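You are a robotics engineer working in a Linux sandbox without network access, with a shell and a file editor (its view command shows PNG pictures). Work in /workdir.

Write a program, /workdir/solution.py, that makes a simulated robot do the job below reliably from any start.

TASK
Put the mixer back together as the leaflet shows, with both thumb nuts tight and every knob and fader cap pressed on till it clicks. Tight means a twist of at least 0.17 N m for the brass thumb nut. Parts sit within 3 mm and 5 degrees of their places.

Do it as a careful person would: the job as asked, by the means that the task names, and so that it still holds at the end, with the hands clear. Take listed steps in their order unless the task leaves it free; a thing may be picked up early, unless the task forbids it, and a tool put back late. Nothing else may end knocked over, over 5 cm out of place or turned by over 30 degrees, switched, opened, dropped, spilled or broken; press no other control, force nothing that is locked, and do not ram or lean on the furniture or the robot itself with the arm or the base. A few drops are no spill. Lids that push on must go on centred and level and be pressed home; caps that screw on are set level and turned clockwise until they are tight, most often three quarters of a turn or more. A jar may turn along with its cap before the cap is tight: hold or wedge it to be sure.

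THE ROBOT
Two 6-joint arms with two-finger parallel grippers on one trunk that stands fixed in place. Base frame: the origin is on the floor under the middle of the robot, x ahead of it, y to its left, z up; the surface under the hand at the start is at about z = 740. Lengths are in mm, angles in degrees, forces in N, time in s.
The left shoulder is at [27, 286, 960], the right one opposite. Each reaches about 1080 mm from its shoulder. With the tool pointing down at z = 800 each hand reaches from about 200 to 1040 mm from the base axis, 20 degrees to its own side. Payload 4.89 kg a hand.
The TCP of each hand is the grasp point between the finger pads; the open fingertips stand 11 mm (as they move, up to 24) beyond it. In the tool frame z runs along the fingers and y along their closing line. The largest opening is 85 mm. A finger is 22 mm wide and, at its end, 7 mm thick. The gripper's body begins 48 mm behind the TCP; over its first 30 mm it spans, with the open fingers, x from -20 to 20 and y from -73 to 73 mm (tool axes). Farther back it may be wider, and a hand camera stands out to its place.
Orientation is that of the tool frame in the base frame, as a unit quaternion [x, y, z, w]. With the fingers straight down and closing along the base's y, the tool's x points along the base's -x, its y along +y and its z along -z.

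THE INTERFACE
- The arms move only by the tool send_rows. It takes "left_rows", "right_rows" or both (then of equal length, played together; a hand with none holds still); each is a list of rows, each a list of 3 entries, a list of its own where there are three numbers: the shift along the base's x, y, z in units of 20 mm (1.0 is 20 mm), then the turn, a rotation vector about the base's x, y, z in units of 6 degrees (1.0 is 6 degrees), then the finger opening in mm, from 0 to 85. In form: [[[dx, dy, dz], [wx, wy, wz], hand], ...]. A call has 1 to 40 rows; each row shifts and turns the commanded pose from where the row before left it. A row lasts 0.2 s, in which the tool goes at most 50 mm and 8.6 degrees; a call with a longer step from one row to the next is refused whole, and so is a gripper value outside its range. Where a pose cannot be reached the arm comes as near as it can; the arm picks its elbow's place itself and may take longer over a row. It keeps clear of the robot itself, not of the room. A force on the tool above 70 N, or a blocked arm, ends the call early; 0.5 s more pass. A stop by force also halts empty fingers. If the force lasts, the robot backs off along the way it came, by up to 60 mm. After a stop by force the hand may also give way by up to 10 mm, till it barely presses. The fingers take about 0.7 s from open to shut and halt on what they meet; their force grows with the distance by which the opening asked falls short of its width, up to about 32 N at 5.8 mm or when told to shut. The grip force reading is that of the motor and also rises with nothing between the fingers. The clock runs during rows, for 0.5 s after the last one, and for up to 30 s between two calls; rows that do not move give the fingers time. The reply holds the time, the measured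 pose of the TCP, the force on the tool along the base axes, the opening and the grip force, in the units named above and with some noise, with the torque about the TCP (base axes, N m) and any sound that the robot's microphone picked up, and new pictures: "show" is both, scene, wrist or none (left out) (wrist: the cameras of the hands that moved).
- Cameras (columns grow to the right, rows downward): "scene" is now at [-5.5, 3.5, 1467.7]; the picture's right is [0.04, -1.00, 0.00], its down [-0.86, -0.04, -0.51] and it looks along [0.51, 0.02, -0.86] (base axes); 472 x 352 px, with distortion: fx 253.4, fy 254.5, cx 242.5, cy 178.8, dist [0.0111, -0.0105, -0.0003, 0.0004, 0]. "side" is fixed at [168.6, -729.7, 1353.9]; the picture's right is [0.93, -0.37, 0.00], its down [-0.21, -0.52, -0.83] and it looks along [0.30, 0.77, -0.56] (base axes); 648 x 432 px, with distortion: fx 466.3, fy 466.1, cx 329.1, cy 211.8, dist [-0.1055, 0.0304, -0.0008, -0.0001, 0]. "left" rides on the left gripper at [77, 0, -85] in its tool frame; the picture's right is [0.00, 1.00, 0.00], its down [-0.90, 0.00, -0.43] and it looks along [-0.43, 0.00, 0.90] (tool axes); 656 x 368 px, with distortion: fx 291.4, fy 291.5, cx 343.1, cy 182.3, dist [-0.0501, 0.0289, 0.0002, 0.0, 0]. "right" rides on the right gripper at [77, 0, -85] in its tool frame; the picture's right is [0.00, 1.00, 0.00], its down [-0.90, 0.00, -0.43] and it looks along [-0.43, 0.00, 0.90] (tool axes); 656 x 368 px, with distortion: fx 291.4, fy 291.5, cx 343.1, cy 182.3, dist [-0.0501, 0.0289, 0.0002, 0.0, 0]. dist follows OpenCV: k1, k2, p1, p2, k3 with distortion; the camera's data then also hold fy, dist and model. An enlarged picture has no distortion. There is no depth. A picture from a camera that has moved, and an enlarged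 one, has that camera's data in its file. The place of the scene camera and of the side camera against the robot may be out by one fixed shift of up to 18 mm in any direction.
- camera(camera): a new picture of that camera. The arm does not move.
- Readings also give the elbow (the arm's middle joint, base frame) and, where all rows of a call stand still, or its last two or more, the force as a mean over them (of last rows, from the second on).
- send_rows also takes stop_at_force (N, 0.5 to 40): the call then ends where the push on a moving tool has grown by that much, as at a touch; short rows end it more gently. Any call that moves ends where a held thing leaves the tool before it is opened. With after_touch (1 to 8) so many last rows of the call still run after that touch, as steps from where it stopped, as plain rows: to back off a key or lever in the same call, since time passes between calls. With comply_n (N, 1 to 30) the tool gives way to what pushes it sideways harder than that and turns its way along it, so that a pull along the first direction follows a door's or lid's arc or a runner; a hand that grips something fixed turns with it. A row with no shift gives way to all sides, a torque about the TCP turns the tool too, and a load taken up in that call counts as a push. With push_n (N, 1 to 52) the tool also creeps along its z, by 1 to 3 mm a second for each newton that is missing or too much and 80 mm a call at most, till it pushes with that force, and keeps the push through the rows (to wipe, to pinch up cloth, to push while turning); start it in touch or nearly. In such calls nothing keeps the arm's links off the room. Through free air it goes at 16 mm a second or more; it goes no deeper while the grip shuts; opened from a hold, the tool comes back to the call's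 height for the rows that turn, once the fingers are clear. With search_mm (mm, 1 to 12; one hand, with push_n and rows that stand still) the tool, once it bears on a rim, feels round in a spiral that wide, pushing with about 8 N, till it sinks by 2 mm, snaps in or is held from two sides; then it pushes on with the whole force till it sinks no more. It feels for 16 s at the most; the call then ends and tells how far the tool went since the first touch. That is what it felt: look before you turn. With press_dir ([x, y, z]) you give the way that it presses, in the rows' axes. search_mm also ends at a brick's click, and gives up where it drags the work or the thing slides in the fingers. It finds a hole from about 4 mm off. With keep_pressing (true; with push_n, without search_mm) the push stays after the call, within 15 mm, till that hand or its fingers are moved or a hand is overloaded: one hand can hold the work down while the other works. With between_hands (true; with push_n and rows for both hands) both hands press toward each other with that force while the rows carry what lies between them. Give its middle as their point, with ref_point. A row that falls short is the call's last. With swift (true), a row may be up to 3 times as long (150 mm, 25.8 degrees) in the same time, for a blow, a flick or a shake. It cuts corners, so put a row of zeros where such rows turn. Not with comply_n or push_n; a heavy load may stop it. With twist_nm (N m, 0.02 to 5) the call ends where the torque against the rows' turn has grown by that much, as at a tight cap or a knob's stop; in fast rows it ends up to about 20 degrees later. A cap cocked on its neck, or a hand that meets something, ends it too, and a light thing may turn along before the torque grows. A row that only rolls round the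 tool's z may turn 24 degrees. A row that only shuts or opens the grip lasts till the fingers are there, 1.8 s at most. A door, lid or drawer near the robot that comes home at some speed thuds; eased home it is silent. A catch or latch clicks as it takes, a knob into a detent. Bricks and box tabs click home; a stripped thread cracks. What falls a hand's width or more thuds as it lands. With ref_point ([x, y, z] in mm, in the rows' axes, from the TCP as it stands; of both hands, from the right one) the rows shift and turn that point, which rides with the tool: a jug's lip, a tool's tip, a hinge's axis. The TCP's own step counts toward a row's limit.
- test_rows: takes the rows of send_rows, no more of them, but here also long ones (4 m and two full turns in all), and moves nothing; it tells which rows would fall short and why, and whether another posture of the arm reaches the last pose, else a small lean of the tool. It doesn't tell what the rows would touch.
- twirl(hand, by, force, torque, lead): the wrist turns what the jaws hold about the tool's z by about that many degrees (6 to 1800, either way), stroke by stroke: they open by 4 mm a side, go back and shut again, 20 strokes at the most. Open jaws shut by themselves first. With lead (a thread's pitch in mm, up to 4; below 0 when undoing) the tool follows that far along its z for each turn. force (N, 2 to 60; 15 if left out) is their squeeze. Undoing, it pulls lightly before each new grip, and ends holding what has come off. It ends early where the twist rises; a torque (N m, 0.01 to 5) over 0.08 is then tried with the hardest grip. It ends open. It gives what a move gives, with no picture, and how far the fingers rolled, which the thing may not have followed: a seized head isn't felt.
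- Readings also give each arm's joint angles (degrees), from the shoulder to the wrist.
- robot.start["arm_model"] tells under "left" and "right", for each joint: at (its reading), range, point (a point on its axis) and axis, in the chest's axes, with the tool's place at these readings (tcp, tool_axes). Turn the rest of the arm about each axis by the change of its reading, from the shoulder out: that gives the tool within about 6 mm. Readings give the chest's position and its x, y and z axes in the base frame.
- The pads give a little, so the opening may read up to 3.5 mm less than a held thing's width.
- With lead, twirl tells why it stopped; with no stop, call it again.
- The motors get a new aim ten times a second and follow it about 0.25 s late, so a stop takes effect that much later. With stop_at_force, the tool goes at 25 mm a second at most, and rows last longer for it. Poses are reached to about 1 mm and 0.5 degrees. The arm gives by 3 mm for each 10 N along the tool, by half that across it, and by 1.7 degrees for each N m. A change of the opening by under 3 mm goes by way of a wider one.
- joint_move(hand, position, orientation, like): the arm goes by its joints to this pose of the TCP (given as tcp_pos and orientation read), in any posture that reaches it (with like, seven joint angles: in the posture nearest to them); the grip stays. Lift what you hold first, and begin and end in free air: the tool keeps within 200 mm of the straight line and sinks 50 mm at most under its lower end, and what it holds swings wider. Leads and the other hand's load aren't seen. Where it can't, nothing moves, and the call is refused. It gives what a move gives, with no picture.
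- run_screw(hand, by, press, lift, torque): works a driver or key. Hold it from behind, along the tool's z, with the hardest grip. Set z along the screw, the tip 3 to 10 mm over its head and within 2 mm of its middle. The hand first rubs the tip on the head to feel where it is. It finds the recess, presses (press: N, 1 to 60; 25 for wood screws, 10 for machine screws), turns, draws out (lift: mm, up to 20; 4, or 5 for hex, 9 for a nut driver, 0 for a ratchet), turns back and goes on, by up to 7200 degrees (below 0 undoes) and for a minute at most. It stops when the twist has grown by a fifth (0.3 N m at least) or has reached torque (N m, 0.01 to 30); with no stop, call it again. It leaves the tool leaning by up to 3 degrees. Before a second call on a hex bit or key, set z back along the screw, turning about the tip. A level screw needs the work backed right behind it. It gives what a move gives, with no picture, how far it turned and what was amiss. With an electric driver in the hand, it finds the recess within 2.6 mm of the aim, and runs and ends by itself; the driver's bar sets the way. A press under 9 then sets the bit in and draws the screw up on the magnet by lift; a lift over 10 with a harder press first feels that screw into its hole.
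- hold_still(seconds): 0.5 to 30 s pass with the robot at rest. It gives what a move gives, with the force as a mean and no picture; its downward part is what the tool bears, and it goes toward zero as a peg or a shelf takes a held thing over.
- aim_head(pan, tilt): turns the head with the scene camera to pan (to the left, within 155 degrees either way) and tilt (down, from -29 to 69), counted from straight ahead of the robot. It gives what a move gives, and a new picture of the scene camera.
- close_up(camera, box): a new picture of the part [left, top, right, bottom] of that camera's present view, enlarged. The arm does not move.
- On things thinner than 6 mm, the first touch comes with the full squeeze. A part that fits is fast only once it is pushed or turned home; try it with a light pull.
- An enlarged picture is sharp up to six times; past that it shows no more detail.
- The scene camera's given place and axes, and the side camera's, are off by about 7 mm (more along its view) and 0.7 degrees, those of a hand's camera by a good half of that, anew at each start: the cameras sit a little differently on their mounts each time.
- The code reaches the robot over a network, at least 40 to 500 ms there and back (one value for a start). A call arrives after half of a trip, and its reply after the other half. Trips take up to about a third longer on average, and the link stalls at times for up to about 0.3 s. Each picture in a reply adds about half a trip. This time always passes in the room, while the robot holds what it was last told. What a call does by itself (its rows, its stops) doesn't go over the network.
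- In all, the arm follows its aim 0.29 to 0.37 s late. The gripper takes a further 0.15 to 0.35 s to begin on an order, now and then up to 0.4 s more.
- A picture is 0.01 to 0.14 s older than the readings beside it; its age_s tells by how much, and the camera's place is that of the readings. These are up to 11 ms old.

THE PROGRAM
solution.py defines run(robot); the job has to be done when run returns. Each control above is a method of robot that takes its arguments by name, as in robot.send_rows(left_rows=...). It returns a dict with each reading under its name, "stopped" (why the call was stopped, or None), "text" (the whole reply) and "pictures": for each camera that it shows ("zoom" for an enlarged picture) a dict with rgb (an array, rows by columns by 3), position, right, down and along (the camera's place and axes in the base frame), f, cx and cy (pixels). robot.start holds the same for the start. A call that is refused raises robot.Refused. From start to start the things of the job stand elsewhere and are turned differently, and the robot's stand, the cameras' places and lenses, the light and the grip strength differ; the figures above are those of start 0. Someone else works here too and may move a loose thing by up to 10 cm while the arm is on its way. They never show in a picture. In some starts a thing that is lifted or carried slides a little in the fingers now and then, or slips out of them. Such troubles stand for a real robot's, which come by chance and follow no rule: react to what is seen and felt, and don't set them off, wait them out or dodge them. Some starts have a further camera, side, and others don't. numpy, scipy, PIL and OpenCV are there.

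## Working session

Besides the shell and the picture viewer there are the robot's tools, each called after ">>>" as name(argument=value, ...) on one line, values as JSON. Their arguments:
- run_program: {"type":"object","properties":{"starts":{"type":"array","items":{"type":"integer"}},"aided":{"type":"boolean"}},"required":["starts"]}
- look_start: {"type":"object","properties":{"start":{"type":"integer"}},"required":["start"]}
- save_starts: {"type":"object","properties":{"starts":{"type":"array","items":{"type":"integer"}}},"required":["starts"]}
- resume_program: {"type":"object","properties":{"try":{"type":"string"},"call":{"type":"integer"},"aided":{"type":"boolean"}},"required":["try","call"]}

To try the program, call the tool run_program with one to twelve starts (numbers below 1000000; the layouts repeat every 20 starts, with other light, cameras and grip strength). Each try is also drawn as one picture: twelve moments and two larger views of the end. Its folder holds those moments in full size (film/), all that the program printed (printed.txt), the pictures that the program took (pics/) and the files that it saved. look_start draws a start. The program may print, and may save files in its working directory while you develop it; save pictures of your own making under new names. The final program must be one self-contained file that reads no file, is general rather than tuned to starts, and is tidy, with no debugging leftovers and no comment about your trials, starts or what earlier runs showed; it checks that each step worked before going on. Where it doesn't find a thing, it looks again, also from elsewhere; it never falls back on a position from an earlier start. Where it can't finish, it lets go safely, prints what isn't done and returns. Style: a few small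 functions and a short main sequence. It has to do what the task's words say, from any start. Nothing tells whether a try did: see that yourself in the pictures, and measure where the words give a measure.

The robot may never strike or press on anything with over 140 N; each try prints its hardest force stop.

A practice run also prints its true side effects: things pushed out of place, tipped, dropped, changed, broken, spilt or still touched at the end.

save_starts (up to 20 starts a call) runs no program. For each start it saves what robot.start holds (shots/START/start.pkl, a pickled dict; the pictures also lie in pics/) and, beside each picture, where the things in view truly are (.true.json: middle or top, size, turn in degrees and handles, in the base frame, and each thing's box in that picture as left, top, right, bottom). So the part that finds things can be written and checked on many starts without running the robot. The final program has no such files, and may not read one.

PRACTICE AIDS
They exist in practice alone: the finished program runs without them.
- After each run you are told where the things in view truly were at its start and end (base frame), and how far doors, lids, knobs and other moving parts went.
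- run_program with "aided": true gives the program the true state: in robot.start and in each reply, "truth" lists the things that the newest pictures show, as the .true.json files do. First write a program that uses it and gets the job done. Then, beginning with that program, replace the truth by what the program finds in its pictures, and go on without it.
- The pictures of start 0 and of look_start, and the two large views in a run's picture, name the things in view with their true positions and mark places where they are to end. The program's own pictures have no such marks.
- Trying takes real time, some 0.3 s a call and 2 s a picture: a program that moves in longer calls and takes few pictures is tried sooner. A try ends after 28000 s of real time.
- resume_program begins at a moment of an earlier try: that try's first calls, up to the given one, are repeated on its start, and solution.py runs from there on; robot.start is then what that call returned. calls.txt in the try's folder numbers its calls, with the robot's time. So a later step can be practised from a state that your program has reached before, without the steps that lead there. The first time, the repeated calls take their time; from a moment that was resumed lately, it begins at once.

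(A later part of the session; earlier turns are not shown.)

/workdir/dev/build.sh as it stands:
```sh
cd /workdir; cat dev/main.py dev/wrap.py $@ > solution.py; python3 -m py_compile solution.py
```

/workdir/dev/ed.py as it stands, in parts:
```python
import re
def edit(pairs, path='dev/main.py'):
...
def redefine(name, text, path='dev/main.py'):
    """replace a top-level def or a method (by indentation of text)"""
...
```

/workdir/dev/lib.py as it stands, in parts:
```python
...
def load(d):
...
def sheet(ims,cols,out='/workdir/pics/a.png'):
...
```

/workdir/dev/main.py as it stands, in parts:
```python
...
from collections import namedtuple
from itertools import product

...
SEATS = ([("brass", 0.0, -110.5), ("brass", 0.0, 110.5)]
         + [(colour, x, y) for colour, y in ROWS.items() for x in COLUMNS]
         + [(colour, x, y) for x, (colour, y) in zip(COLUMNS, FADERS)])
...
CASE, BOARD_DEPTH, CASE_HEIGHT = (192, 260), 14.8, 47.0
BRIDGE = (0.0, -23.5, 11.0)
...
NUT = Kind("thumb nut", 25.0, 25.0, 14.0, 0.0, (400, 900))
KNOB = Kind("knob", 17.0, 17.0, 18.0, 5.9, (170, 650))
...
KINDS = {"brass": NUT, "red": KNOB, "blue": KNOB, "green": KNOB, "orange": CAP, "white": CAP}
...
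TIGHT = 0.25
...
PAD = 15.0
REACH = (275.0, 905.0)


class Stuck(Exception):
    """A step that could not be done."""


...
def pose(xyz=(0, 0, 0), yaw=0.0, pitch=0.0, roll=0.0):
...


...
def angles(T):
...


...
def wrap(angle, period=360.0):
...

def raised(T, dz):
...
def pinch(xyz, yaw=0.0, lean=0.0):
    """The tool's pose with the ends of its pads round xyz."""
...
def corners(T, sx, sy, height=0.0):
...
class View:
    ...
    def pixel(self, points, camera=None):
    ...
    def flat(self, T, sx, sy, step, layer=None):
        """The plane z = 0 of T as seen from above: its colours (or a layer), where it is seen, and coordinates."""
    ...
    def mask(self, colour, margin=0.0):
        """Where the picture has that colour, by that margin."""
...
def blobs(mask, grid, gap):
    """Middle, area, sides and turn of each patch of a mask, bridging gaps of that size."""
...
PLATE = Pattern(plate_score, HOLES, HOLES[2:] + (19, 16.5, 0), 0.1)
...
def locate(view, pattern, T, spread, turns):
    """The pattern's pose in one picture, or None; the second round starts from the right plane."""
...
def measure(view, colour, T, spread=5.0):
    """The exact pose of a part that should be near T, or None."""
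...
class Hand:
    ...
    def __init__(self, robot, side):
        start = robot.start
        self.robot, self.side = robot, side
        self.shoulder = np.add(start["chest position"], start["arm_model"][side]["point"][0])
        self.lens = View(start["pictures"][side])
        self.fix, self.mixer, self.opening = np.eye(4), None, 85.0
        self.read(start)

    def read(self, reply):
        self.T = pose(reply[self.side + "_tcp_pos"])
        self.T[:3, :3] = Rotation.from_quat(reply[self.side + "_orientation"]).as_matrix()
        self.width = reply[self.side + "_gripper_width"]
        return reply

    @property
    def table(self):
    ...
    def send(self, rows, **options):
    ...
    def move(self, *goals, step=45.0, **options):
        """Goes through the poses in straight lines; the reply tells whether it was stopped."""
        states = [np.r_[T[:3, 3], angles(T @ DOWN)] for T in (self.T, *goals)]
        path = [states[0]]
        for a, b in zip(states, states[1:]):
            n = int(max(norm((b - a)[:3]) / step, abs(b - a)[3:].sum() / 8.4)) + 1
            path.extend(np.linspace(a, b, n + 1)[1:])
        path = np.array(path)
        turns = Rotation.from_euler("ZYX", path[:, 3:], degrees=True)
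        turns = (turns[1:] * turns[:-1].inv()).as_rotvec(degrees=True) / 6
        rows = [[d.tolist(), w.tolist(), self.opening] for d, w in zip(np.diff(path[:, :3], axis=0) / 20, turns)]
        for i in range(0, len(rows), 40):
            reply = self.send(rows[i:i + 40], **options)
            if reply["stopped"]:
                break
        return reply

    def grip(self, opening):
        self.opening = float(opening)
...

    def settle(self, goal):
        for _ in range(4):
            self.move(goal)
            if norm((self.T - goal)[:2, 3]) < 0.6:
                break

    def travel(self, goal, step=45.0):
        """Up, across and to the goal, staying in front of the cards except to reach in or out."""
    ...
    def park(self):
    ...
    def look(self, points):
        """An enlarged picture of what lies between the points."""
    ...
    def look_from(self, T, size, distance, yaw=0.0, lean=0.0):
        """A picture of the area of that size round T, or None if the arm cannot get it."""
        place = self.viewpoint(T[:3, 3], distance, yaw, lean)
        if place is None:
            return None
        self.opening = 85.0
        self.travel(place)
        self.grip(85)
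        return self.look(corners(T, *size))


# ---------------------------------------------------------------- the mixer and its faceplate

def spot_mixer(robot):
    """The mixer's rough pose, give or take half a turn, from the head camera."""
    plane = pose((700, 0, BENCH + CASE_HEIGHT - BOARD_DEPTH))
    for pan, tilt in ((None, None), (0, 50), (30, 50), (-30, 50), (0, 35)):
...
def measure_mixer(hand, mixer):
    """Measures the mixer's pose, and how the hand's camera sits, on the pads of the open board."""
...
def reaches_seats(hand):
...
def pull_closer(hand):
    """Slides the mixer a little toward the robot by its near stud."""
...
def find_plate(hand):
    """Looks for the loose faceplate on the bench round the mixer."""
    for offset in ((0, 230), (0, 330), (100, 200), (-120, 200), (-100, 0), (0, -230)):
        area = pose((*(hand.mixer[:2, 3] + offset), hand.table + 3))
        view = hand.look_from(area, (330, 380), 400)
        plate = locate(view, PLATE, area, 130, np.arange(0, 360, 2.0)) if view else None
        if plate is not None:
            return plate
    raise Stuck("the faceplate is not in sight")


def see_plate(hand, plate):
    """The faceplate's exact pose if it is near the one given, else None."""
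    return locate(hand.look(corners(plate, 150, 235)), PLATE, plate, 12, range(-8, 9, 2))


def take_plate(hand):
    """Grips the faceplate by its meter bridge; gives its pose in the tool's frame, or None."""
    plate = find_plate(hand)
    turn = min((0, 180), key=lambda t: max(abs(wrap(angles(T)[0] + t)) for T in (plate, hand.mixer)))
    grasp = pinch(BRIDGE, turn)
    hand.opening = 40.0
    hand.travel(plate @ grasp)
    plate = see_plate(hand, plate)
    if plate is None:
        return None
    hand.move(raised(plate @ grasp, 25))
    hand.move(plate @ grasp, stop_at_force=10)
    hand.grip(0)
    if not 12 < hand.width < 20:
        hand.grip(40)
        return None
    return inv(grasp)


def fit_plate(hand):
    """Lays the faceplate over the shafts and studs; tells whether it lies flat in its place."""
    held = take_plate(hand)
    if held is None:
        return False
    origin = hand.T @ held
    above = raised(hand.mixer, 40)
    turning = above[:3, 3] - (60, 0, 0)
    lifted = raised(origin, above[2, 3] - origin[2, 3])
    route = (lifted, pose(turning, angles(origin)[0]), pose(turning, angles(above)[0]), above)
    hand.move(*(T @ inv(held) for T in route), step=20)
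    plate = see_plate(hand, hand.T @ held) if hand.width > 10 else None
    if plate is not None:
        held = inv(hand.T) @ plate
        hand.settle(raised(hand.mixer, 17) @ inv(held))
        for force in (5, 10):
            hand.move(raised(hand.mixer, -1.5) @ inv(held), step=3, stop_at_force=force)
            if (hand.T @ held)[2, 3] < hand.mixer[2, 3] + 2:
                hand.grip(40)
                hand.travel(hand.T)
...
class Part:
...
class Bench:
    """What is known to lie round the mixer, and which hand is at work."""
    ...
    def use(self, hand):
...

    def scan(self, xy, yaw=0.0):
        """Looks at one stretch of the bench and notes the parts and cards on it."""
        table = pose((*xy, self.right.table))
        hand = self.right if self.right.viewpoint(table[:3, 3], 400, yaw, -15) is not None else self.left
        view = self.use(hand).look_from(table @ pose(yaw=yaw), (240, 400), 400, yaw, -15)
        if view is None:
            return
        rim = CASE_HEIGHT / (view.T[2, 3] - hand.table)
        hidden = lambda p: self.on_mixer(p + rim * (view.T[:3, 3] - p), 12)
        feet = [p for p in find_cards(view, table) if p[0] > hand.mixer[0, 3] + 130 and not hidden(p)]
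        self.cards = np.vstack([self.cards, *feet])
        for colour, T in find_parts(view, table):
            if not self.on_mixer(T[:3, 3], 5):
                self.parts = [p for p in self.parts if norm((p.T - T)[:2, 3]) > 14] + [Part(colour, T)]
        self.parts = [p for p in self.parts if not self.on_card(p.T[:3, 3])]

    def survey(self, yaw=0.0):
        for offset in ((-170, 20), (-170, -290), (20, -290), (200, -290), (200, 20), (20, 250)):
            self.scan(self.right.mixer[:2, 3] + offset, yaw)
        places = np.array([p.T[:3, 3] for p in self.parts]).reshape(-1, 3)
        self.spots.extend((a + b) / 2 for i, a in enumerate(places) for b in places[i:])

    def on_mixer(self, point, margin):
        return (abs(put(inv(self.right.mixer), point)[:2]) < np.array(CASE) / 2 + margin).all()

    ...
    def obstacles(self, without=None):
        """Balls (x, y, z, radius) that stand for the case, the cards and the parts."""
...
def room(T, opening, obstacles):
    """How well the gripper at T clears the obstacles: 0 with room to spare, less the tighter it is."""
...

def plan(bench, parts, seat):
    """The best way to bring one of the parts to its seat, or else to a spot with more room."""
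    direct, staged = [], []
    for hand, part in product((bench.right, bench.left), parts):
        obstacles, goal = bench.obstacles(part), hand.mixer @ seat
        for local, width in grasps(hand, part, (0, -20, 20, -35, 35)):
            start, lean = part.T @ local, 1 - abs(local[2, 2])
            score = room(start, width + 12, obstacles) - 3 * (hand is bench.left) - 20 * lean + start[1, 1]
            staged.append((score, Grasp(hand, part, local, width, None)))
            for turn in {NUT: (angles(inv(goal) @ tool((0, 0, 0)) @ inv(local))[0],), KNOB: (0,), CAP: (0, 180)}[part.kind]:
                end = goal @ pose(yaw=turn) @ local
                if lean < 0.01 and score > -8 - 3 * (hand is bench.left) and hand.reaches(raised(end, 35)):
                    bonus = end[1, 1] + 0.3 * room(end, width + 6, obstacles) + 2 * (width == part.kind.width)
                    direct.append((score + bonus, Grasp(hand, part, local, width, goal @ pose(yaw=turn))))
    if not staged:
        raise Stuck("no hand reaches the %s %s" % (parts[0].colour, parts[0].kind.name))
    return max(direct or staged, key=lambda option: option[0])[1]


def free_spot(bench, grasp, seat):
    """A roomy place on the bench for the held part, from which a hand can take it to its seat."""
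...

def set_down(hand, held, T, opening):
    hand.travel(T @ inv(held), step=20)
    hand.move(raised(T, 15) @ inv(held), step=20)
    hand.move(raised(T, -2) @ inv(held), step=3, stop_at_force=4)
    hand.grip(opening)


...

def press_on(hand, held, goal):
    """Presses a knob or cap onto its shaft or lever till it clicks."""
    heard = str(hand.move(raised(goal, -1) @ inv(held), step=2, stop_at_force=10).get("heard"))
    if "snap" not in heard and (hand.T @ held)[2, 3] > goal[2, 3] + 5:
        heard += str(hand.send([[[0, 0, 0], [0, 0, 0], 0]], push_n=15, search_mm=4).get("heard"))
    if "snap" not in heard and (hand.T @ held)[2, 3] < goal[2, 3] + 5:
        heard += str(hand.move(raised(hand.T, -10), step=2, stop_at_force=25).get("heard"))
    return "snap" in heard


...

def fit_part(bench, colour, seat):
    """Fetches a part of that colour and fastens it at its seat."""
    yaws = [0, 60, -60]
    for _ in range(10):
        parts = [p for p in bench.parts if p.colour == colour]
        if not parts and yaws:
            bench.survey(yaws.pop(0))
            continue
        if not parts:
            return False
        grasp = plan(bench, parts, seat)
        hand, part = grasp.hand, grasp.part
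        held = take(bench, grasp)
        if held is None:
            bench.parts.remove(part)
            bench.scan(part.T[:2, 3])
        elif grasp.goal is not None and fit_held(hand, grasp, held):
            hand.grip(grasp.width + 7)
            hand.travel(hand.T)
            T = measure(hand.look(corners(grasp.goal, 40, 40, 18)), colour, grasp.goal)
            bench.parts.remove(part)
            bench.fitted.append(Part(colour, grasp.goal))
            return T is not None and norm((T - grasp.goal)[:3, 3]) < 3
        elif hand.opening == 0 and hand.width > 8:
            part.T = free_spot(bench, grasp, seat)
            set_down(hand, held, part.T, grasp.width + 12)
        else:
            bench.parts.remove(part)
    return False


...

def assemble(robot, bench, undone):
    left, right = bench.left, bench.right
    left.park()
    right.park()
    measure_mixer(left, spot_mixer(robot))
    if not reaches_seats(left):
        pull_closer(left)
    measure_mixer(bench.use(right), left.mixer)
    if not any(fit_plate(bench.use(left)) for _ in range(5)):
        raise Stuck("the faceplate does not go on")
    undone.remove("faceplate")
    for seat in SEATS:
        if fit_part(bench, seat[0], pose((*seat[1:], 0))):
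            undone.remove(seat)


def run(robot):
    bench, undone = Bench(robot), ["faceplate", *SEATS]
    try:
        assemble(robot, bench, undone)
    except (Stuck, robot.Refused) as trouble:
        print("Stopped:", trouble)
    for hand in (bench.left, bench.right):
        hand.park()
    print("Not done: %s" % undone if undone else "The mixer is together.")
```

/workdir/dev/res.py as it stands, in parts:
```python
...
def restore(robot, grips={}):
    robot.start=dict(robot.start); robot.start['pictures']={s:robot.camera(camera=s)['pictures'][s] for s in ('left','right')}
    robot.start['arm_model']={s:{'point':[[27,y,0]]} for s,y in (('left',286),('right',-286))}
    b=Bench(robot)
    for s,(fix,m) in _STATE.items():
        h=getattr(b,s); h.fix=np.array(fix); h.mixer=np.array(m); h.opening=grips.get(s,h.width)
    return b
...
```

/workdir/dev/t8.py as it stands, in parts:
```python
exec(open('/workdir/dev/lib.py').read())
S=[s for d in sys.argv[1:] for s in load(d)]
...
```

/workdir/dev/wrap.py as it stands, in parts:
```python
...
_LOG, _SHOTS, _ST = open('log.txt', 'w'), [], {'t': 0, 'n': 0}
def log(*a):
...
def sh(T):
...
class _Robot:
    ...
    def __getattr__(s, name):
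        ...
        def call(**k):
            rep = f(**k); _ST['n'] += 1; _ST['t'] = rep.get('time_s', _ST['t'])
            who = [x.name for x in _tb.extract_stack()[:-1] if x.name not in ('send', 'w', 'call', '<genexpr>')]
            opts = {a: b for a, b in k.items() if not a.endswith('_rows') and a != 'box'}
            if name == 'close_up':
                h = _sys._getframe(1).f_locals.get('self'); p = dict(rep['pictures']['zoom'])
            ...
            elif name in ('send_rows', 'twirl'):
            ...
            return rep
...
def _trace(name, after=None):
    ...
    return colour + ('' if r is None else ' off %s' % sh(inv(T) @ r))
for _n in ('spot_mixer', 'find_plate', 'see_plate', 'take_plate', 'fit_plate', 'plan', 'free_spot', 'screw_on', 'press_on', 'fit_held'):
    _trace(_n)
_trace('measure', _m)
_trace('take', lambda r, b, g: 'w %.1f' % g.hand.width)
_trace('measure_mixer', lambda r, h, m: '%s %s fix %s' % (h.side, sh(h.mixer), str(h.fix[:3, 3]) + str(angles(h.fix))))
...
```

>>> resume_program(try="011_start1", call=182)

```text
start 1: the program ran to its end; ended at 695 s after 49 calls; force stops 0; side effects: none; picture: runs/013_start1/film.png
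truly, at the start (base frame, mm): open mixer middle [475.0, 160.0, 770.0], turned -90.0 degrees; mixer faceplate middle [440.0, 388.0, 751.0], turned -89.0 degrees; brass thumb nut middle [543.0, -203.0, 747.0], turned 125.0 degrees; brass thumb nut middle [386.0, -29.0, 747.0], turned -71.0 degrees; red mixer knob middle [431.0, -4.0, 749.0], turned -133.0 degrees; red mixer knob middle [525.0, -61.0, 749.0], turned 16.0 degrees; red mixer knob middle [409.0, -97.0, 749.0], turned 3.0 degrees; red mixer knob middle [596.0, 13.0, 749.0], turned -102.0 degrees; blue mixer knob middle [271.0, 192.0, 749.0], turned 20.0 degrees; blue mixer knob middle [594.0, -23.0, 749.0], turned 103.0 degrees; blue mixer knob middle [570.0, -112.0, 749.0], turned -117.0 degrees; blue mixer knob middle [311.0, 147.0, 749.0], turned -119.0 degrees; green mixer knob middle [642.0, 111.0, 749.0], turned 155.0 degrees; green mixer knob middle [471.0, -74.0, 749.0], turned 6.0 degrees; green mixer knob middle [491.0, -135.0, 749.0], turned -54.0 degrees; green mixer knob middle [311.0, -149.0, 749.0], turned -126.0 degrees
truly, at the end (base frame, mm): open mixer middle [475.0, 160.0, 770.0], turned -90.0 degrees; mixer faceplate middle [475.0, 159.0, 795.0], turned -90.0 degrees; brass thumb nut middle [584.0, 160.0, 794.0], turned 108.0 degrees; brass thumb nut middle [363.0, 160.0, 794.0], turned -100.0 degrees; red mixer knob middle [550.0, 217.0, 797.0], turned -91.0 degrees; red mixer knob middle [550.0, 103.0, 797.0], turned -90.0 degrees; red mixer knob middle [550.0, 179.0, 797.0], turned -91.0 degrees; red mixer knob middle [550.0, 141.0, 797.0], turned -91.0 degrees; blue mixer knob middle [271.0, 192.0, 749.0], turned 20.0 degrees; blue mixer knob middle [594.0, -23.0, 749.0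], turned 103.0 degrees; blue mixer knob middle [517.0, 217.0, 797.0], turned -60.0 degrees; blue mixer knob middle [311.0, 147.0, 749.0], turned -119.0 degrees; green mixer knob middle [642.0, 111.0, 749.0], turned 155.0 degrees; green mixer knob middle [471.0, -74.0, 749.0], turned 6.0 degrees; green mixer knob middle [491.0, -135.0, 749.0], turned -54.0 degrees; green mixer knob middle [311.0, -149.0, 749.0], turned -126.0 degrees
start tool 12.6 knob [-0.2  0.5 -0. ][4.9 0.  0. ] [0.0, -2.8, 16.0] [-0.02, -0.04, 0.0]
lift tool 12.6 knob [-0.1  0.4  0. ][10.3  0.   0. ] [4.3, -2.1, 7.4] [-0.06, -0.13, -0.02]
turn tool 7.9 knob [-0.1  0.5  0. ][6.6 0.  0. ] [4.1, 0.0, 6.5] [0.02, -0.12, -0.05]
turn tool 3.7 knob [-0.2  0.2  0. ][3.5 0.  0. ] [1.5, -0.5, 8.3] [0.0, -0.08, 0.0]
turn tool -1.0 knob [-0.3  0.2 -0. ][-0.8  0.   0. ] [1.1, -1.6, 9.0] [0.0, -0.03, 0.01]
turn tool -5.5 knob [-0.2  0.4  0. ][-5.9  0.   0. ] [1.0, -1.4, 8.3] [-0.05, -0.04, 0.03]
turn tool -0.9 knob [-0.3  0.5  0. ][-0.7  0.   0. ] [1.3, -0.8, 8.6] [-0.05, -0.07, -0.02]
turn tool 3.4 knob [-0.1  0.6  0. ][3.3 0.  0. ] [0.9, -1.3, 7.7] [-0.02, -0.04, -0.02]
turn tool 8.1 knob [-0.3  0.2  0. ][8.4 0.  0. ] [-1.2, -1.8, 8.4] [0.02, 0.02, 0.0]
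turn tool 12.3 knob [-0.5  0.6  0. ][12.6  0.   0. ] [2.4, -1.2, 7.4] [0.01, -0.05, -0.04]
turn tool 16.8 knob [-0.3  0.4  0. ][16.8  0.   0. ] [2.0, -1.6, 7.1] [0.05, 0.0, -0.01]
turn tool 21.2 knob [-0.4  0.6  0. ][21.2  0.   0. ] [2.2, -0.4, 8.0] [-0.03, -0.06, -0.03]
turn tool 26.0 knob [-0.1  0.4 -0. ][27.1  0.   0. ] [-0.8, -1.4, 6.4] [-0.05, 0.03, -0.02]
turn tool 30.4 knob [-0.4  0.3 -0. ][30.8  0.   0. ] [-1.2, -1.5, 7.4] [-0.01, 0.01, -0.03]
open tool 30.4 knob [-0.4  0.4 -0. ][30.4  0.   0. ] [-0.5, -0.4, -0.4] [-0.02, 0.0, -0.04]
up tool 30.4 knob [-0.3 -0.1  0. ][29.9  0.   0. ] [0.1, 0.5, -0.2] [0.02, 0.02, 0.01]
```

```bash
cd /workdir; ls -l --time-style=full-iso runs/011_start4 runs/010_start1 runs/012_start1 runs/013_start1| grep -v "^total" | awk '{print $7,$9}' | head -40; python3 - <<'E'
import pickle,glob
for f in glob.glob('/workdir/shots/*/start.pkl')[:1]:
    s=pickle.load(open(f,'rb')); print(s['arm_model']['right']['point'][0])
E
sed -i "s/\[\[27,y,0\]\]} for s,y in (('left',286),('right',-286))/[[60,y,0]]} for s,y in (('left',420),('right',-420))/" dev/res.py
cat > dev/t10.py <<'E'
exec(open('/workdir/dev/lib.py').read())
S=load('runs/011_start0'); ims=[]
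for s in S:
    if 'scan' in s['tag'] and s['n']<134:
        uv=s['view'].pixel(np.array([562,-244,750.]))
        if (uv>0).all() and (uv<s['view'].size).all():
            x,y=uv.astype(int); P=lambda a:cv2.resize(np.pad(a,((40,40),(40,40),(0,0)))[y:y+80,x:x+80],None,fx=3,fy=3)
            a=P(s['pic']['rgb'][...,::-1]).copy(); cv2.putText(a,str(s['n']),(2,12),0,0.4,(0,255,255),1)
            ims+=[a,P(np.dstack([s['view'].mask('brass',0.17),s['view'].mask('brass'),s['view'].mask('brass')]).astype(np.uint8)*255)]
            v=s['view']; m,seen,g=v.flat(pose((562,-244,749.5)),90,90,0.75,v.mask('brass',0.17)); print(s['n'],[(b[0].round(),round(b[1]),np.round(b[2])) for b in blobs(seen&(m>0.5),g,3.0)])
sheet(ims,6)
E
python3 dev/t10.py
```

```text
 
00:00:00.000000000 calls.txt
15:14:37.346416395 film
00:00:00.000000000 film.png
15:14:08.432693091 pics
15:13:29.240769249 printed.txt
15:14:08.442415176 shots.pkl
15:05:17.503939782 solution.py
 
 
00:00:00.000000000 calls.txt
16:30:14.138607749 film
00:00:00.000000000 film.png
16:28:59.282604592 log.txt
16:28:59.251339033 pics
16:29:05.549079777 printed.txt
16:29:05.558604857 shots.pkl
15:53:11.551034339 solution.py
 
 
00:00:00.000000000 calls.txt
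17:35:03.486771795 film
00:00:00.000000000 film.png
17:34:33.674770538 log.txt
17:34:33.653920005 pics
17:34:27.875468272 printed.txt
17:34:33.678202452 shots.pkl
17:20:05.759737539 solution.py
 
 
00:00:00.000000000 calls.txt
17:38:39.286780898 film
00:00:00.000000000 film.png
17:37:57.838779149 log.txt
17:37:57.732804263 pics
17:37:59.526779220 printed.txt
17:37:59.529292408 shots.pkl
17:35:54.588521704 solution.py
[60.0, -420.0, 0.0]
69 [(array([-5., -1.,  0.]), 240, array([13., 23.]))]
72 []
109 []
124 [(array([ 1., -1.,  0.]), 455, array([23., 24.]))]
127 []
```

View /workdir/pics/a.png

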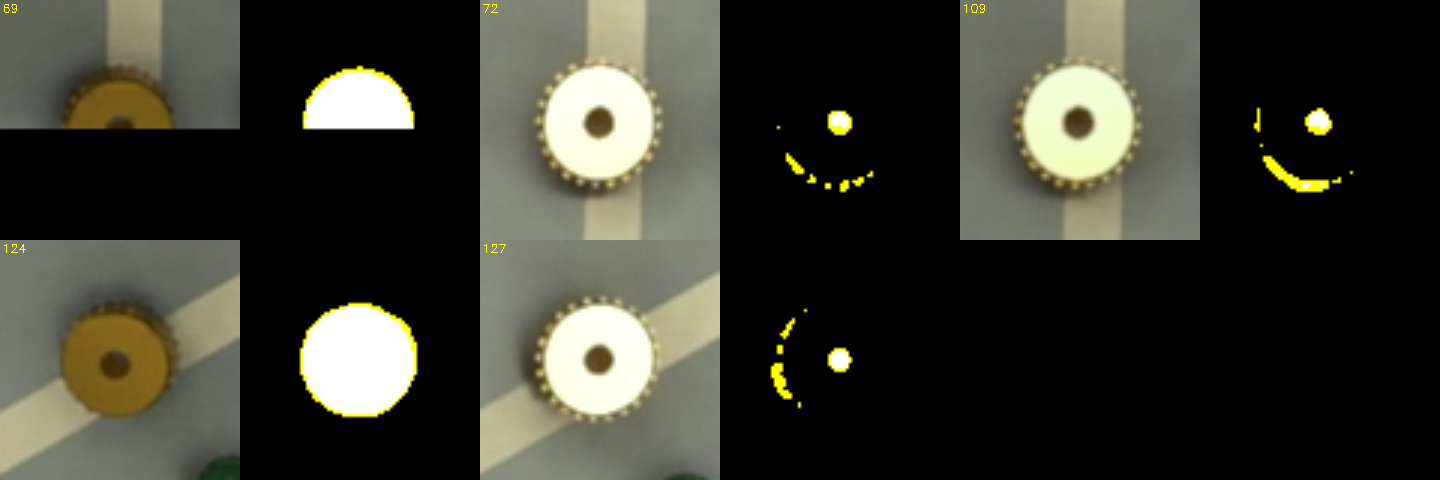

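```bash
cd /workdir; grep -h "screw_on" runs/011_start0/log.txt runs/011_start1/log.txt | cut -c1-330; awk '$1>=30 && $1<=58' runs/011_start0/log.txt | cut -c1-220
```

```text
  90  223.7     ['screw_on', 'move'] {'stop_at_force': 4} [427.2, 129.8, 825.8] F [2.0, 0.6, 1.0] w 25.0 stopped in row 6 (right hand): the force on the tool changed by as much as was asked; the commanded pose now lies on the row's lin 
  91  227.4     ['fit_held', 'screw_on'] {'push_n': 8, 'search_mm': 4} [427.4, 129.9, 820.1] F [0.2, -0.7, 1.2] w 25.0 stopped in row 1 (right hand): it sank and bears again, or is held from two sides; the commanded pose is now the measured one {'the right tool went since the first touch': [0.6, 0.3, -5.7]}
  92  294.5     ['fit_held', 'screw_on'] {'hand': 'right', 'by': 1800, 'force': 15, 'torque': 0.25, 'lead': 1.0} [424.2, 129.8, 818.1] F [0.4, 0.2, -0.4] w 37.9  {'fingers rolled': 1010.0, 'strokes': 7}
  93  358.1     ['fit_held', 'screw_on'] {'hand': 'right', 'by': 1800, 'force': 15, 'torque': 0.25, 'lead': 1.0} [424.5, 130.4, 816.4] F [0.2, 0.1, 0.2] w 37.0  {'fingers rolled': 900.0, 'strokes': 6}
  94  394.7     ['fit_held', 'screw_on'] {'hand': 'right', 'by': 1800, 'force': 15, 'torque': 0.25, 'lead': 1.0} [424.7, 130.4, 816.6] F [-0.1, 0.5, -0.2] w 35.9 the twist at the wrist rose to the torque asked for {'fingers rolled': 262.0, 'strokes': 4}
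  94  394.7 screw_on True 
 143  513.6     ['screw_on', 'move'] {'stop_at_force': 4} [422.9, -91.2, 827.3] F [-0.2, 0.2, 0.8] w 23.6 stopped in row 4 (right hand): the force on the tool changed by as much as was asked; the commanded pose now lies on the row's lin 
 144  518.7     ['fit_held', 'screw_on'] {'push_n': 8, 'search_mm': 4} [424.6, -91.4, 820.4] F [-0.7, -0.1, 0.6] w 23.6 stopped in row 1 (right hand): it sank and bears again, or is held from two sides; the commanded pose is now the measured one {'the right tool went since the first touch': [1.8, -0.2, -7.0]}
 145  583.3     ['fit_held', 'screw_on'] {'hand': 'right', 'by': 1800, 'force': 15, 'torque': 0.25, 'lead': 1.0} [422.0, -91.1, 819.1] F [0.1, -0.3, 0.1] w 36.9  {'fingers rolled': 1020.0, 'strokes': 7}
 146  647.6     ['fit_held', 'screw_on'] {'hand': 'right', 'by': 1800, 'force': 15, 'torque': 0.25, 'lead': 1.0} [422.0, -91.0, 817.7] F [0.2, 0.4, 0.1] w 36.9  {'fingers rolled': 900.0, 'strokes': 6}
 147  684.1     ['fit_held', 'screw_on'] {'hand': 'right', 'by': 1800, 'force': 15, 'torque': 0.25, 'lead': 1.0} [422.0, -91.1, 817.8] F [0.1, 0.4, -0.3] w 36.0 the twist at the wrist rose to the torque asked for {'fingers rolled': 262.0, 'strokes': 4}
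 147  684.1 screw_on True 
  79  164.0     ['screw_on', 'move'] {'stop_at_force': 4} [360.5, 160.4, 828.2] F [1.7, -0.1, 0.6] w 25.7 stopped in row 6 (right hand): the force on the tool changed by as much as was asked; the commanded pose now lies on the row's lin 
  80  167.1     ['fit_held', 'screw_on'] {'push_n': 8, 'search_mm': 4} [361.4, 160.0, 822.4] F [2.0, 0.6, 0.6] w 24.8 stopped in row 1 (right hand): it sank and bears again, or is held from two sides; the commanded pose is now the measured one {'the right tool went since the first touch': [0.9, -0.3, -5.9]}
  81  229.6     ['fit_held', 'screw_on'] {'hand': 'right', 'by': 1800, 'force': 15, 'torque': 0.25, 'lead': 1.0} [362.4, 159.6, 820.7] F [-0.7, 1.1, -0.3] w 37.8  {'fingers rolled': 1000.0, 'strokes': 7}
  82  290.9     ['fit_held', 'screw_on'] {'hand': 'right', 'by': 1800, 'force': 15, 'torque': 0.25, 'lead': 1.0} [362.2, 159.7, 818.0] F [0.5, 0.0, -0.3] w 37.8  {'fingers rolled': 900.0, 'strokes': 6}
  83  326.3     ['fit_held', 'screw_on'] {'hand': 'right', 'by': 1800, 'force': 15, 'torque': 0.25, 'lead': 1.0} [362.0, 160.0, 817.1] F [-1.2, 1.1, -0.7] w 36.0 the twist at the wrist rose to the torque asked for {'fingers rolled': 270.0, 'strokes': 4}
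  83  326.3 screw_on True 
  96  349.1     ['screw_on', 'move'] {'stop_at_force': 4} [582.8, 159.7, 819.9] F [-0.6, -0.4, 0.8] w 24.0 stopped in row 8 (right hand): the force on the tool changed by as much as was asked; the commanded pose now lies on the row's lin 
  97  412.2     ['fit_held', 'screw_on'] {'hand': 'right', 'by': 1800, 'force': 15, 'torque': 0.25, 'lead': 1.0} [583.5, 160.2, 818.0] F [0.3, -0.4, 0.0] w 36.0  {'fingers rolled': 1010.0, 'strokes': 7}
  98  475.2     ['fit_held', 'screw_on'] {'hand': 'right', 'by': 1800, 'force': 15, 'torque': 0.25, 'lead': 1.0} [583.4, 159.4, 815.7] F [0.4, -0.5, 0.3] w 36.7  {'fingers rolled': 900.0, 'strokes': 6}
  99  511.2     ['fit_held', 'screw_on'] {'hand': 'right', 'by': 1800, 'force': 15, 'torque': 0.25, 'lead': 1.0} [583.6, 159.9, 815.5] F [0.4, -0.4, -0.5] w 35.9 the twist at the wrist rose to the torque asked for {'fingers rolled': 270.0, 'strokes': 4}
  99  511.2 screw_on True 
  34   81.2 find_plate [448.2 266.9 744. ][-84.6  -0.3  -0.5] 
  36   87.4 see_plate [449.3 267.  742.4][-84.4  -0.2   0.2] 
  38   92.4     ['take_plate', 'move'] {'stop_at_force': 10} [425.7, 264.3, 767.9] F [-0.3, -0.4, -0.2] w 40.2  
  39   94.4 take_plate [ -0.  -23.5  26. ][180.  -0.   0.] 
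  40   96.8     ['fit_plate', 'move'] {} [422.2, 257.0, 851.4] F [0.2, 0.8, -0.5] w 0.1 stopped in row 8 (left hand): the held thing left the tool; the commanded pose is now the measured one 
  41   98.8 fit_plate False 
  44  105.1 find_plate [450.4 267.4 743.6][-84.4  -0.3  -0.5] 
  46  111.3 see_plate [451.  267.6 742.6][-84.2  -0.3   0.3] 
  48  116.2     ['take_plate', 'move'] {'stop_at_force': 10} [427.5, 265.8, 769.7] F [0.0, 0.2, -0.1] w 40.1  
  49  118.5 take_plate [ -0.  -23.5  26. ][180.  -0.   0.] 
  51  126.7 see_plate [422.7  22.  825.8][179.9   0.1  -0. ] 
  55  134.3     ['fit_plate', 'move'] {'stop_at_force': 5} [426.8, 43.6, 813.5] F [-0.9, -0.4, 1.9] w 15.8  
  58  137.8 see_plate [425.2  21.1 787. ][179.4  -0.1   0.2] 
  58  137.8 fit_plate True 
```

```bash
cd /workdir; cat > dev/e2.py <<'E'
import sys; sys.path.insert(0,'dev')
from ed import *
edit([('''    """A step that could not be done."""
''','''    """A step that did not work."""


def check(condition, trouble):
    if not condition:
        raise Stuck(trouble)
'''),
("""        self.fix, self.mixer, self.opening = np.eye(4), None, 85.0
""","""        self.fix, self.mixer, self.opening, self.held = np.eye(4), None, 85.0, None
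"""),
("""        self.width = reply[self.side + "_gripper_width"]
""","""        self.width = reply[self.side + "_gripper_width"]
        if self.width < 6 or self.opening > 0:
            self.held = None
"""),
('''"""Goes through the poses in straight lines; the reply tells whether it was stopped."""''','''"""Goes through the poses in straight lines; only a move that feels for a touch may be stopped."""'''),
("""            if reply["stopped"]:
                break
        return reply
""","""            if reply["stopped"]:
                check(options, reply["stopped"])
                break
        return reply
"""),
("""        self.opening = 85.0
        self.travel(place)
        self.grip(85)
        return self.look(corners(T, *size))
""","""        self.opening = 85.0
        self.travel(place)
        self.grip(85)
        return self.look(corners(T, *size))

    def inspect(self, colour, T, spread=5.0):
        \"\"\"The exact pose of a small part that should be near T, close under the hand.\"\"\"
        found = measure(self.look(corners(T, 30 + 2 * spread, 30 + 2 * spread, 18)), colour, T, spread)
        check(found is not None, "the %s %s is not where it should be" % (colour, KINDS[colour].name))
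        return found
"""),
("def scan(self, xy, yaw=0.0):","def scan(self, xy, yaw=0.0, lean=-15.0):"),("400, yaw, -15) is not","400, yaw, lean) is not"),("400, yaw, -15)\n","400, yaw, lean)\n"),
("    def survey(self, yaw=0.0):\n","    def survey(self, yaw, lean):\n"),("+ offset, yaw)","+ offset, yaw, lean)"),
("""    def on_mixer(""","""    def find(self, colour):
        \"\"\"The loose parts of that colour; where none is known, it searches the bench from several sides.\"\"\"
        for yaw, lean in ((0, -15), (60, 5), (-60, 5)):
            if not any(part.colour == colour for part in self.parts):
                self.survey(yaw, lean)
        parts = [part for part in self.parts if part.colour == colour]
        check(parts, "no loose %s %s is in sight" % (colour, KINDS[colour].name))
        return parts

    def on_mixer("""),
("def plan(bench, parts, seat):\n    \"\"\"The best way to bring one of the parts to its seat, or else to a spot with more room.\"\"\"\n    direct, staged = [], []\n",
 "def plan(bench, parts, seat, failures):\n    \"\"\"The best way to bring one of the parts to its seat, or else to a spot with more room; failures vary it.\"\"\"\n    direct, staged, chance = [], [], np.random.default_rng(failures)\n"),
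("        obstacles, goal = bench.obstacles(part), hand.mixer @ seat\n","        obstacles, goal = bench.obstacles(part), hand.mixer @ seat\n        liking = failures * chance.random() - 3 * (hand is bench.left)\n"),
("obstacles) - 3 * (hand is bench.left) - 20 * lean + start[1, 1]","obstacles) + liking - 20 * lean + start[1, 1]"),
("score > -8 - 3 * (hand is bench.left) and","score > liking - 8 and"),
("""    if not staged:
        raise Stuck("no hand reaches the %s %s" % (parts[0].colour, parts[0].kind.name))
""","""    check(staged, "no hand reaches the %s %s" % (parts[0].colour, parts[0].kind.name))
"""),
("""    for offset in ((0, 230), (0, 330), (100, 200), (-120, 200), (-100, 0), (0, -230)):
        area = pose((*(hand.mixer[:2, 3] + offset), hand.table + 3))
""","""    low = 3 - CASE_HEIGHT
    for offset in ((0, 230, low), (0, 0, 10), (0, 330, low), (0, 120, -15), (100, 200, low), (-120, 200, low), (0, -230, low)):
        area = pose(hand.mixer[:3, 3] + offset)
"""),
("Looks for the loose faceplate on the bench round the mixer","Looks for the loose faceplate round the mixer and on it"),
])
redefine('see_plate','''
def see_plate(hand, plate):
    """The exact pose of the faceplate, which should be near the one given."""
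    plate = locate(hand.look(corners(plate, 150, 235)), PLATE, plate, 16, range(-12, 13, 2))
    check(plate is not None, "the faceplate is not where it should be")
    return plate
''')
redefine('take_plate','''
def take_plate(hand):
    """Grips the faceplate by its meter bridge."""
    plate = find_plate(hand)
    turn = min((0, 180), key=lambda t: max(abs(wrap(angles(T)[0] + t)) for T in (plate, hand.mixer)))
    grasp = pinch(BRIDGE, turn)
    hand.opening = 40.0
    hand.travel(raised(plate @ grasp, 50))
    plate = see_plate(hand, plate)
    hand.move(raised(plate @ grasp, 25))
    hand.move(plate @ grasp, stop_at_force=10)
    hand.grip(0)
    check(12 < hand.width < 20, "the fingers missed the meter bridge")
    hand.held = inv(grasp)


def carry_plate(hand, goal):
    """Lifts the held faceplate, turns it clear of the cards and brings it over the goal."""
    start, height = hand.T @ hand.held, hand.mixer[2, 3] + 40
    turning = (hand.mixer[0, 3] - 60, hand.mixer[1, 3], height)
    route = (raised(start, height - start[2, 3]), pose(turning, angles(start)[0]),
             pose(turning, angles(goal)[0]), raised(goal, height - goal[2, 3]))
    hand.move(*(T @ inv(hand.held) for T in route), step=20)


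def lay_plate(hand):
    """Lowers the held faceplate over the shafts and studs and lets it go."""
    hand.held = inv(hand.T) @ see_plate(hand, hand.T @ hand.held)
    above, flat = (raised(hand.mixer, dz) @ inv(hand.held) for dz in (17, -1.5))
    hand.settle(above)
    for force in (5, 10):
        if hand.T[2, 3] > flat[2, 3] + 3.5:
            hand.move(flat, step=3, stop_at_force=force)
    check(hand.T[2, 3] < flat[2, 3] + 3.5, "the faceplate rests on the shafts")
    hand.grip(40)
    hand.travel(hand.T)
    check(norm((see_plate(hand, hand.mixer) - hand.mixer)[:3, 3]) < 3, "the faceplate lies askew")
''')
redefine('fit_plate','''
def fit_plate(bench):
    """Puts the faceplate on; after a mishap it lays the plate back and begins again."""
    hand = bench.use(bench.left)
    for _ in range(6):
        try:
            take_plate(hand)
            origin = hand.T @ hand.held
            carry_plate(hand, hand.mixer)
            return lay_plate(hand)
        except Stuck as trouble:
            print("Faceplate:", trouble)
        if hand.held is not None:
            carry_plate(hand, origin)
        hand.let_go(40)
    raise Stuck("the faceplate does not go on")
''')
redefine('take','''
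def take(grasp):
    """Looks at the part once more and picks it up."""
    hand, part = grasp.hand, grasp.part
    hand.opening = grasp.width + 12
    hand.travel(part.T @ grasp.local)
    part.T = hand.inspect(part.colour, raised(part.T, hand.table - part.T[2, 3]), 7.0)
    around = part.T @ grasp.local
    hand.move(raised(around, 20), step=20)
    hand.move(around, step=5, stop_at_force=8)
    check(norm((hand.T - around)[:3, 3]) < 4, "the fingers met something on their way down")
    hand.grip(0)
    check(abs(hand.width - grasp.width) < 3, "the fingers did not close on the part")
    hand.held = inv(hand.T) @ part.T
    hand.held[1, 3] = 0
''')
redefine('set_down','''
def put_aside(bench, grasp, seat):
    """Stands the held part on a free spot."""
    hand, part = grasp.hand, grasp.part
    part.T = free_spot(bench, grasp, seat)
    above = raised(part.T, 15) @ inv(hand.held)
    hand.travel(above, step=20)
    hand.move(above, step=20)
    hand.let_go(grasp.width + 12)
    bench.parts.append(part)
''')
redefine('screw_on','''
def screw_on(hand, goal):
    """Sets the held nut on its stud and turns it till it is tight."""
    home = goal @ inv(hand.held)
    hand.move(home, step=2, stop_at_force=4)
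    if hand.T[2, 3] > home[2, 3] + 9:
        hand.send(STAY_SHUT, push_n=8, search_mm=4)
    check(hand.T[2, 3] < home[2, 3] + 9, "the nut does not find its stud")
    for _ in range(6):
        reply = hand.read(hand.robot.twirl(hand=hand.side, by=1800, force=15, torque=TIGHT, lead=1.0))
        if "torque asked for" in str(reply["stopped"]) and hand.T[2, 3] < home[2, 3] + 5:
            return
    hand.grip(0)
    raise Stuck("the nut does not get tight")
''')
redefine('press_on','''
def press_on(hand, goal):
    """Presses the held knob or cap onto its shaft or lever till it clicks."""
    home = goal @ inv(hand.held)
    heard = str(hand.move(raised(home, -1), step=2, stop_at_force=10).get("heard"))
    if "snap" not in heard and hand.T[2, 3] > home[2, 3] + 5:
        heard += str(hand.send(STAY_SHUT, push_n=15, search_mm=4).get("heard"))
    if "snap" not in heard and hand.T[2, 3] < home[2, 3] + 5:
        heard += str(hand.move(raised(hand.T, -10), step=2, stop_at_force=25).get("heard"))
    check("snap" in heard, "the part does not click on")
''')
redefine('fit_held','''
def fasten(grasp, slack):
    """Brings the held part over its seat and, unless it has slid by more than the slack, fastens it."""
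    hand, goal = grasp.hand, grasp.goal
    hand.travel(goal @ inv(hand.held), step=20)
    expected = hand.T @ hand.held
    T = hand.inspect(grasp.part.colour, expected)
    check(norm((T - expected)[:3, 3]) < slack, "the part has slid in the fingers")
    hand.held = inv(hand.T) @ T
    hand.settle(raised(goal, 16) @ inv(hand.held))
    (screw_on if grasp.part.kind is NUT else press_on)(hand, goal)
    hand.grip(grasp.width + 7)


def confirm(grasp):
    """Checks that the part sits in its place, and turns a knob that points askew."""
    hand, goal = grasp.hand, grasp.goal
    for _ in range(4):
        hand.travel(goal @ grasp.local)
        T = hand.inspect(grasp.part.colour, goal)
        check(norm((T - goal)[:3, 3]) < 3, "the part sits beside its place")
        askew = angles(inv(goal) @ T)[0]
        if abs(askew) < 2.5 or grasp.part.kind is not KNOB:
            break
        hand.settle(raised(T @ grasp.local, 20))
        hand.move(raised(T @ grasp.local, 2), step=5, stop_at_force=8)
        hand.grip(0)
        hand.move(hand.T @ pose(yaw=askew))
        hand.grip(grasp.width + 7)
    check(abs(askew) < 5, "the part points askew")
''')
redefine('fit_part','''
def fit_part(bench, colour, seat):
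    """Fetches a part of that colour and fastens it; after a mishap it stands the part down or looks for it."""
    failures = 0
    for _ in range(10):
        grasp = plan(bench, bench.find(colour), seat, failures)
        hand = bench.use(grasp.hand)
        bench.parts.remove(grasp.part)
        try:
            take(grasp)
            if grasp.goal is not None:
                fasten(grasp, 2.5 + failures)
                bench.fitted.append(Part(colour, grasp.goal))
                break
        except Stuck as trouble:
            print("The %s %s: %s" % (colour, grasp.part.kind.name, trouble))
            failures += 1
        if hand.held is not None:
            put_aside(bench, grasp, seat)
        else:
            hand.grip(grasp.width + 12)
            bench.scan(hand.T[:2, 3])
    else:
        raise Stuck("it does not go on")
    confirm(grasp)
''')
redefine('assemble','''
def assemble(bench, undone):
    left, right = bench.left, bench.right
    left.park()
    right.park()
    measure_mixer(left, spot_mixer(left.robot))
    if not reaches_seats(left):
        pull_closer(left)
    measure_mixer(bench.use(right), left.mixer)
    fit_plate(bench)
    del undone["faceplate"]
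    for colour, x, y in SEATS:
        try:
            fit_part(bench, colour, pose((x, y, 0)))
            del undone[x, y]
        except Stuck as trouble:
            print("Gave up on the %s: %s" % (undone[x, y], trouble))
''')
redefine('run','''
def run(robot):
    bench, undone = Bench(robot), {"faceplate": "faceplate"}
    undone.update({(x, y): "%s %s at (%g, %g)" % (colour, KINDS[colour].name, x, y) for colour, x, y in SEATS})
    try:
        assemble(bench, undone)
    except (Stuck, robot.Refused) as trouble:
        print("Stopped:", trouble)
    for hand in (bench.left, bench.right):
        with suppress(Stuck, robot.Refused):
            hand.let_go(max(hand.width, 40))
            hand.park()
    print("Not done: " + "; ".join(undone.values()) if undone else "The mixer is together.")
''')
edit([("from itertools import","from contextlib import suppress\nfrom itertools import"),
("REACH = (275.0, 905.0)\n","REACH = (275.0, 905.0)\nSTAY_SHUT = [[[0, 0, 0], [0, 0, 0], 0]]\n"),
("    def settle(self, goal):",'''    def let_go(self, opening):
        """Lowers what the hand holds till it stands, and opens."""
        if self.held is not None:
            drop = (self.T @ self.held)[2, 3] - self.table + 3
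            self.move(raised(self.T, -drop), step=3, stop_at_force=4)
        self.grip(opening)

    def settle(self, goal):''')])
edit([("('spot_mixer', 'find_plate', 'see_plate', 'take_plate', 'fit_plate', 'plan', 'free_spot', 'screw_on', 'press_on', 'fit_held')","('spot_mixer', 'find_plate', 'see_plate', 'fit_plate', 'plan', 'free_spot', 'screw_on', 'press_on', 'confirm')"),
("_trace('take', lambda r, b, g: 'w %.1f' % g.hand.width)","_trace('take', lambda r, g: 'w %.1f held %s' % (g.hand.width, sh(g.hand.held)))\ndef print(*a):\n    log('PRINT', *a); _b.print('#%d' % _ST['n'], ' '.join(map(str, a))[:110])"),
("not in ('send', 'w', 'call', '<genexpr>')","not in ('send', 'w', 'call', '<genexpr>', 'inspect')"),
],'dev/wrap.py')
E
python3 dev/e2.py && sh dev/build.sh && python3 -m pyflakes dev/main.py; sed -n '/^def pull_closer/,/^def find_plate/p' dev/main.py
```

```text
def pull_closer(hand):
    """Slides the mixer a little toward the robot by its near stud."""
    stud = min(put(hand.mixer, HOLES[:2]), key=lambda p: p[0]) + (0, 0, 7)
    hand.opening = 25.0
    hand.travel(pinch(stud))
    hand.move(pinch(stud), stop_at_force=10)
    hand.grip(0)
    shift = pose((-44, 0, 0))
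    hand.move(shift @ hand.T, step=4)
    hand.grip(25)
    measure_mixer(hand, shift @ hand.mixer)
def find_plate(hand):
python3.13: No module named pyflakes
```

```bash
cd /workdir; cat > dev/e2.py <<'E'
import sys; sys.path.insert(0,'dev')
from ed import *
redefine('screw_on','''
def set_on_stud(hand, goal):
    """Lowers the held nut till the thread takes it."""
    home = goal @ inv(hand.held)
    hand.move(home, step=2, stop_at_force=4)
    if hand.T[2, 3] > home[2, 3] + 9:
        hand.send(STAY_SHUT, push_n=8, search_mm=4)
    check(hand.T[2, 3] < home[2, 3] + 9, "the nut does not find its stud")


def tighten(hand, goal):
    """Turns the nut till it is down on the faceplate and tight."""
    home = goal @ inv(hand.held)
    for _ in range(6):
        reply = hand.read(hand.robot.twirl(hand=hand.side, by=1800, force=15, torque=TIGHT, lead=1.0))
        hand.opening = hand.width
        if "torque asked for" in str(reply["stopped"]) and hand.T[2, 3] < home[2, 3] + 5:
            return
    raise Stuck("the nut does not get tight")
''')
edit([("def fasten(grasp, slack):","def mount(grasp, slack):"),("has slid by more than the slack, fastens it","has slid by more than the slack, sets it on"),
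("(screw_on if grasp.part.kind is NUT else press_on)(hand, goal)\n    hand.grip(grasp.width + 7)\n","(set_on_stud if grasp.part.kind is NUT else press_on)(hand, goal)\n"),
("                fasten(grasp, 2.5 + failures)\n                bench.fitted.append(Part(colour, grasp.goal))\n","                mount(grasp, 2.5 + failures)\n"),
("""        raise Stuck("it does not go on")
""","""        raise Stuck("it does not go on")
    bench.fitted.append(Part(colour, grasp.goal))
    if grasp.part.kind is NUT:
        tighten(hand, grasp.goal)
    hand.grip(grasp.width + 7)
"""),
("        liking = failures * chance.random() - 3 * (hand is bench.left)\n",""),
("            score = room(start, width + 12, obstacles) + liking - 20 * lean + start[1, 1]\n","            space = room(start, width + 12, obstacles)\n            score = space + start[1, 1] - 20 * lean - 3 * (hand is bench.left) + failures * chance.random()\n"),
("score > liking - 8 and","space > -8 and"),("max(hand.width, 40)","min(hand.width + 8, 85)")])
edit([("'screw_on'","'tighten'")],'dev/wrap.py')
E
python3 dev/e2.py && sh dev/build.sh && cat > dev/undef.py <<'E'
import ast,builtins,sys,symtable
src=open('dev/main.py').read(); top=symtable.symtable(src,'m','exec'); G={s.get_name() for s in top.get_symbols() if s.is_assigned() or s.is_imported() or s.is_namespace()}; used=set()
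def walk(t):
    for s in t.get_symbols():
        if s.is_referenced() and (s.is_global() or t is top):
            used.add(s.get_name())
            if s.get_name() not in G and not hasattr(builtins,s.get_name()): print('undefined',s.get_name(),'in',t.get_name())
    for c in t.get_children(): walk(c)
walk(top); print('unused',G-used); print('long',[i+1 for i,l in enumerate(src.split('\n')) if len(l)>120], len(src.split('\n')))
E
python3 dev/undef.py
```

```text
unused {'_', 'run'}
long [216, 308, 309, 460, 495, 623, 624, 664, 683] 837
```

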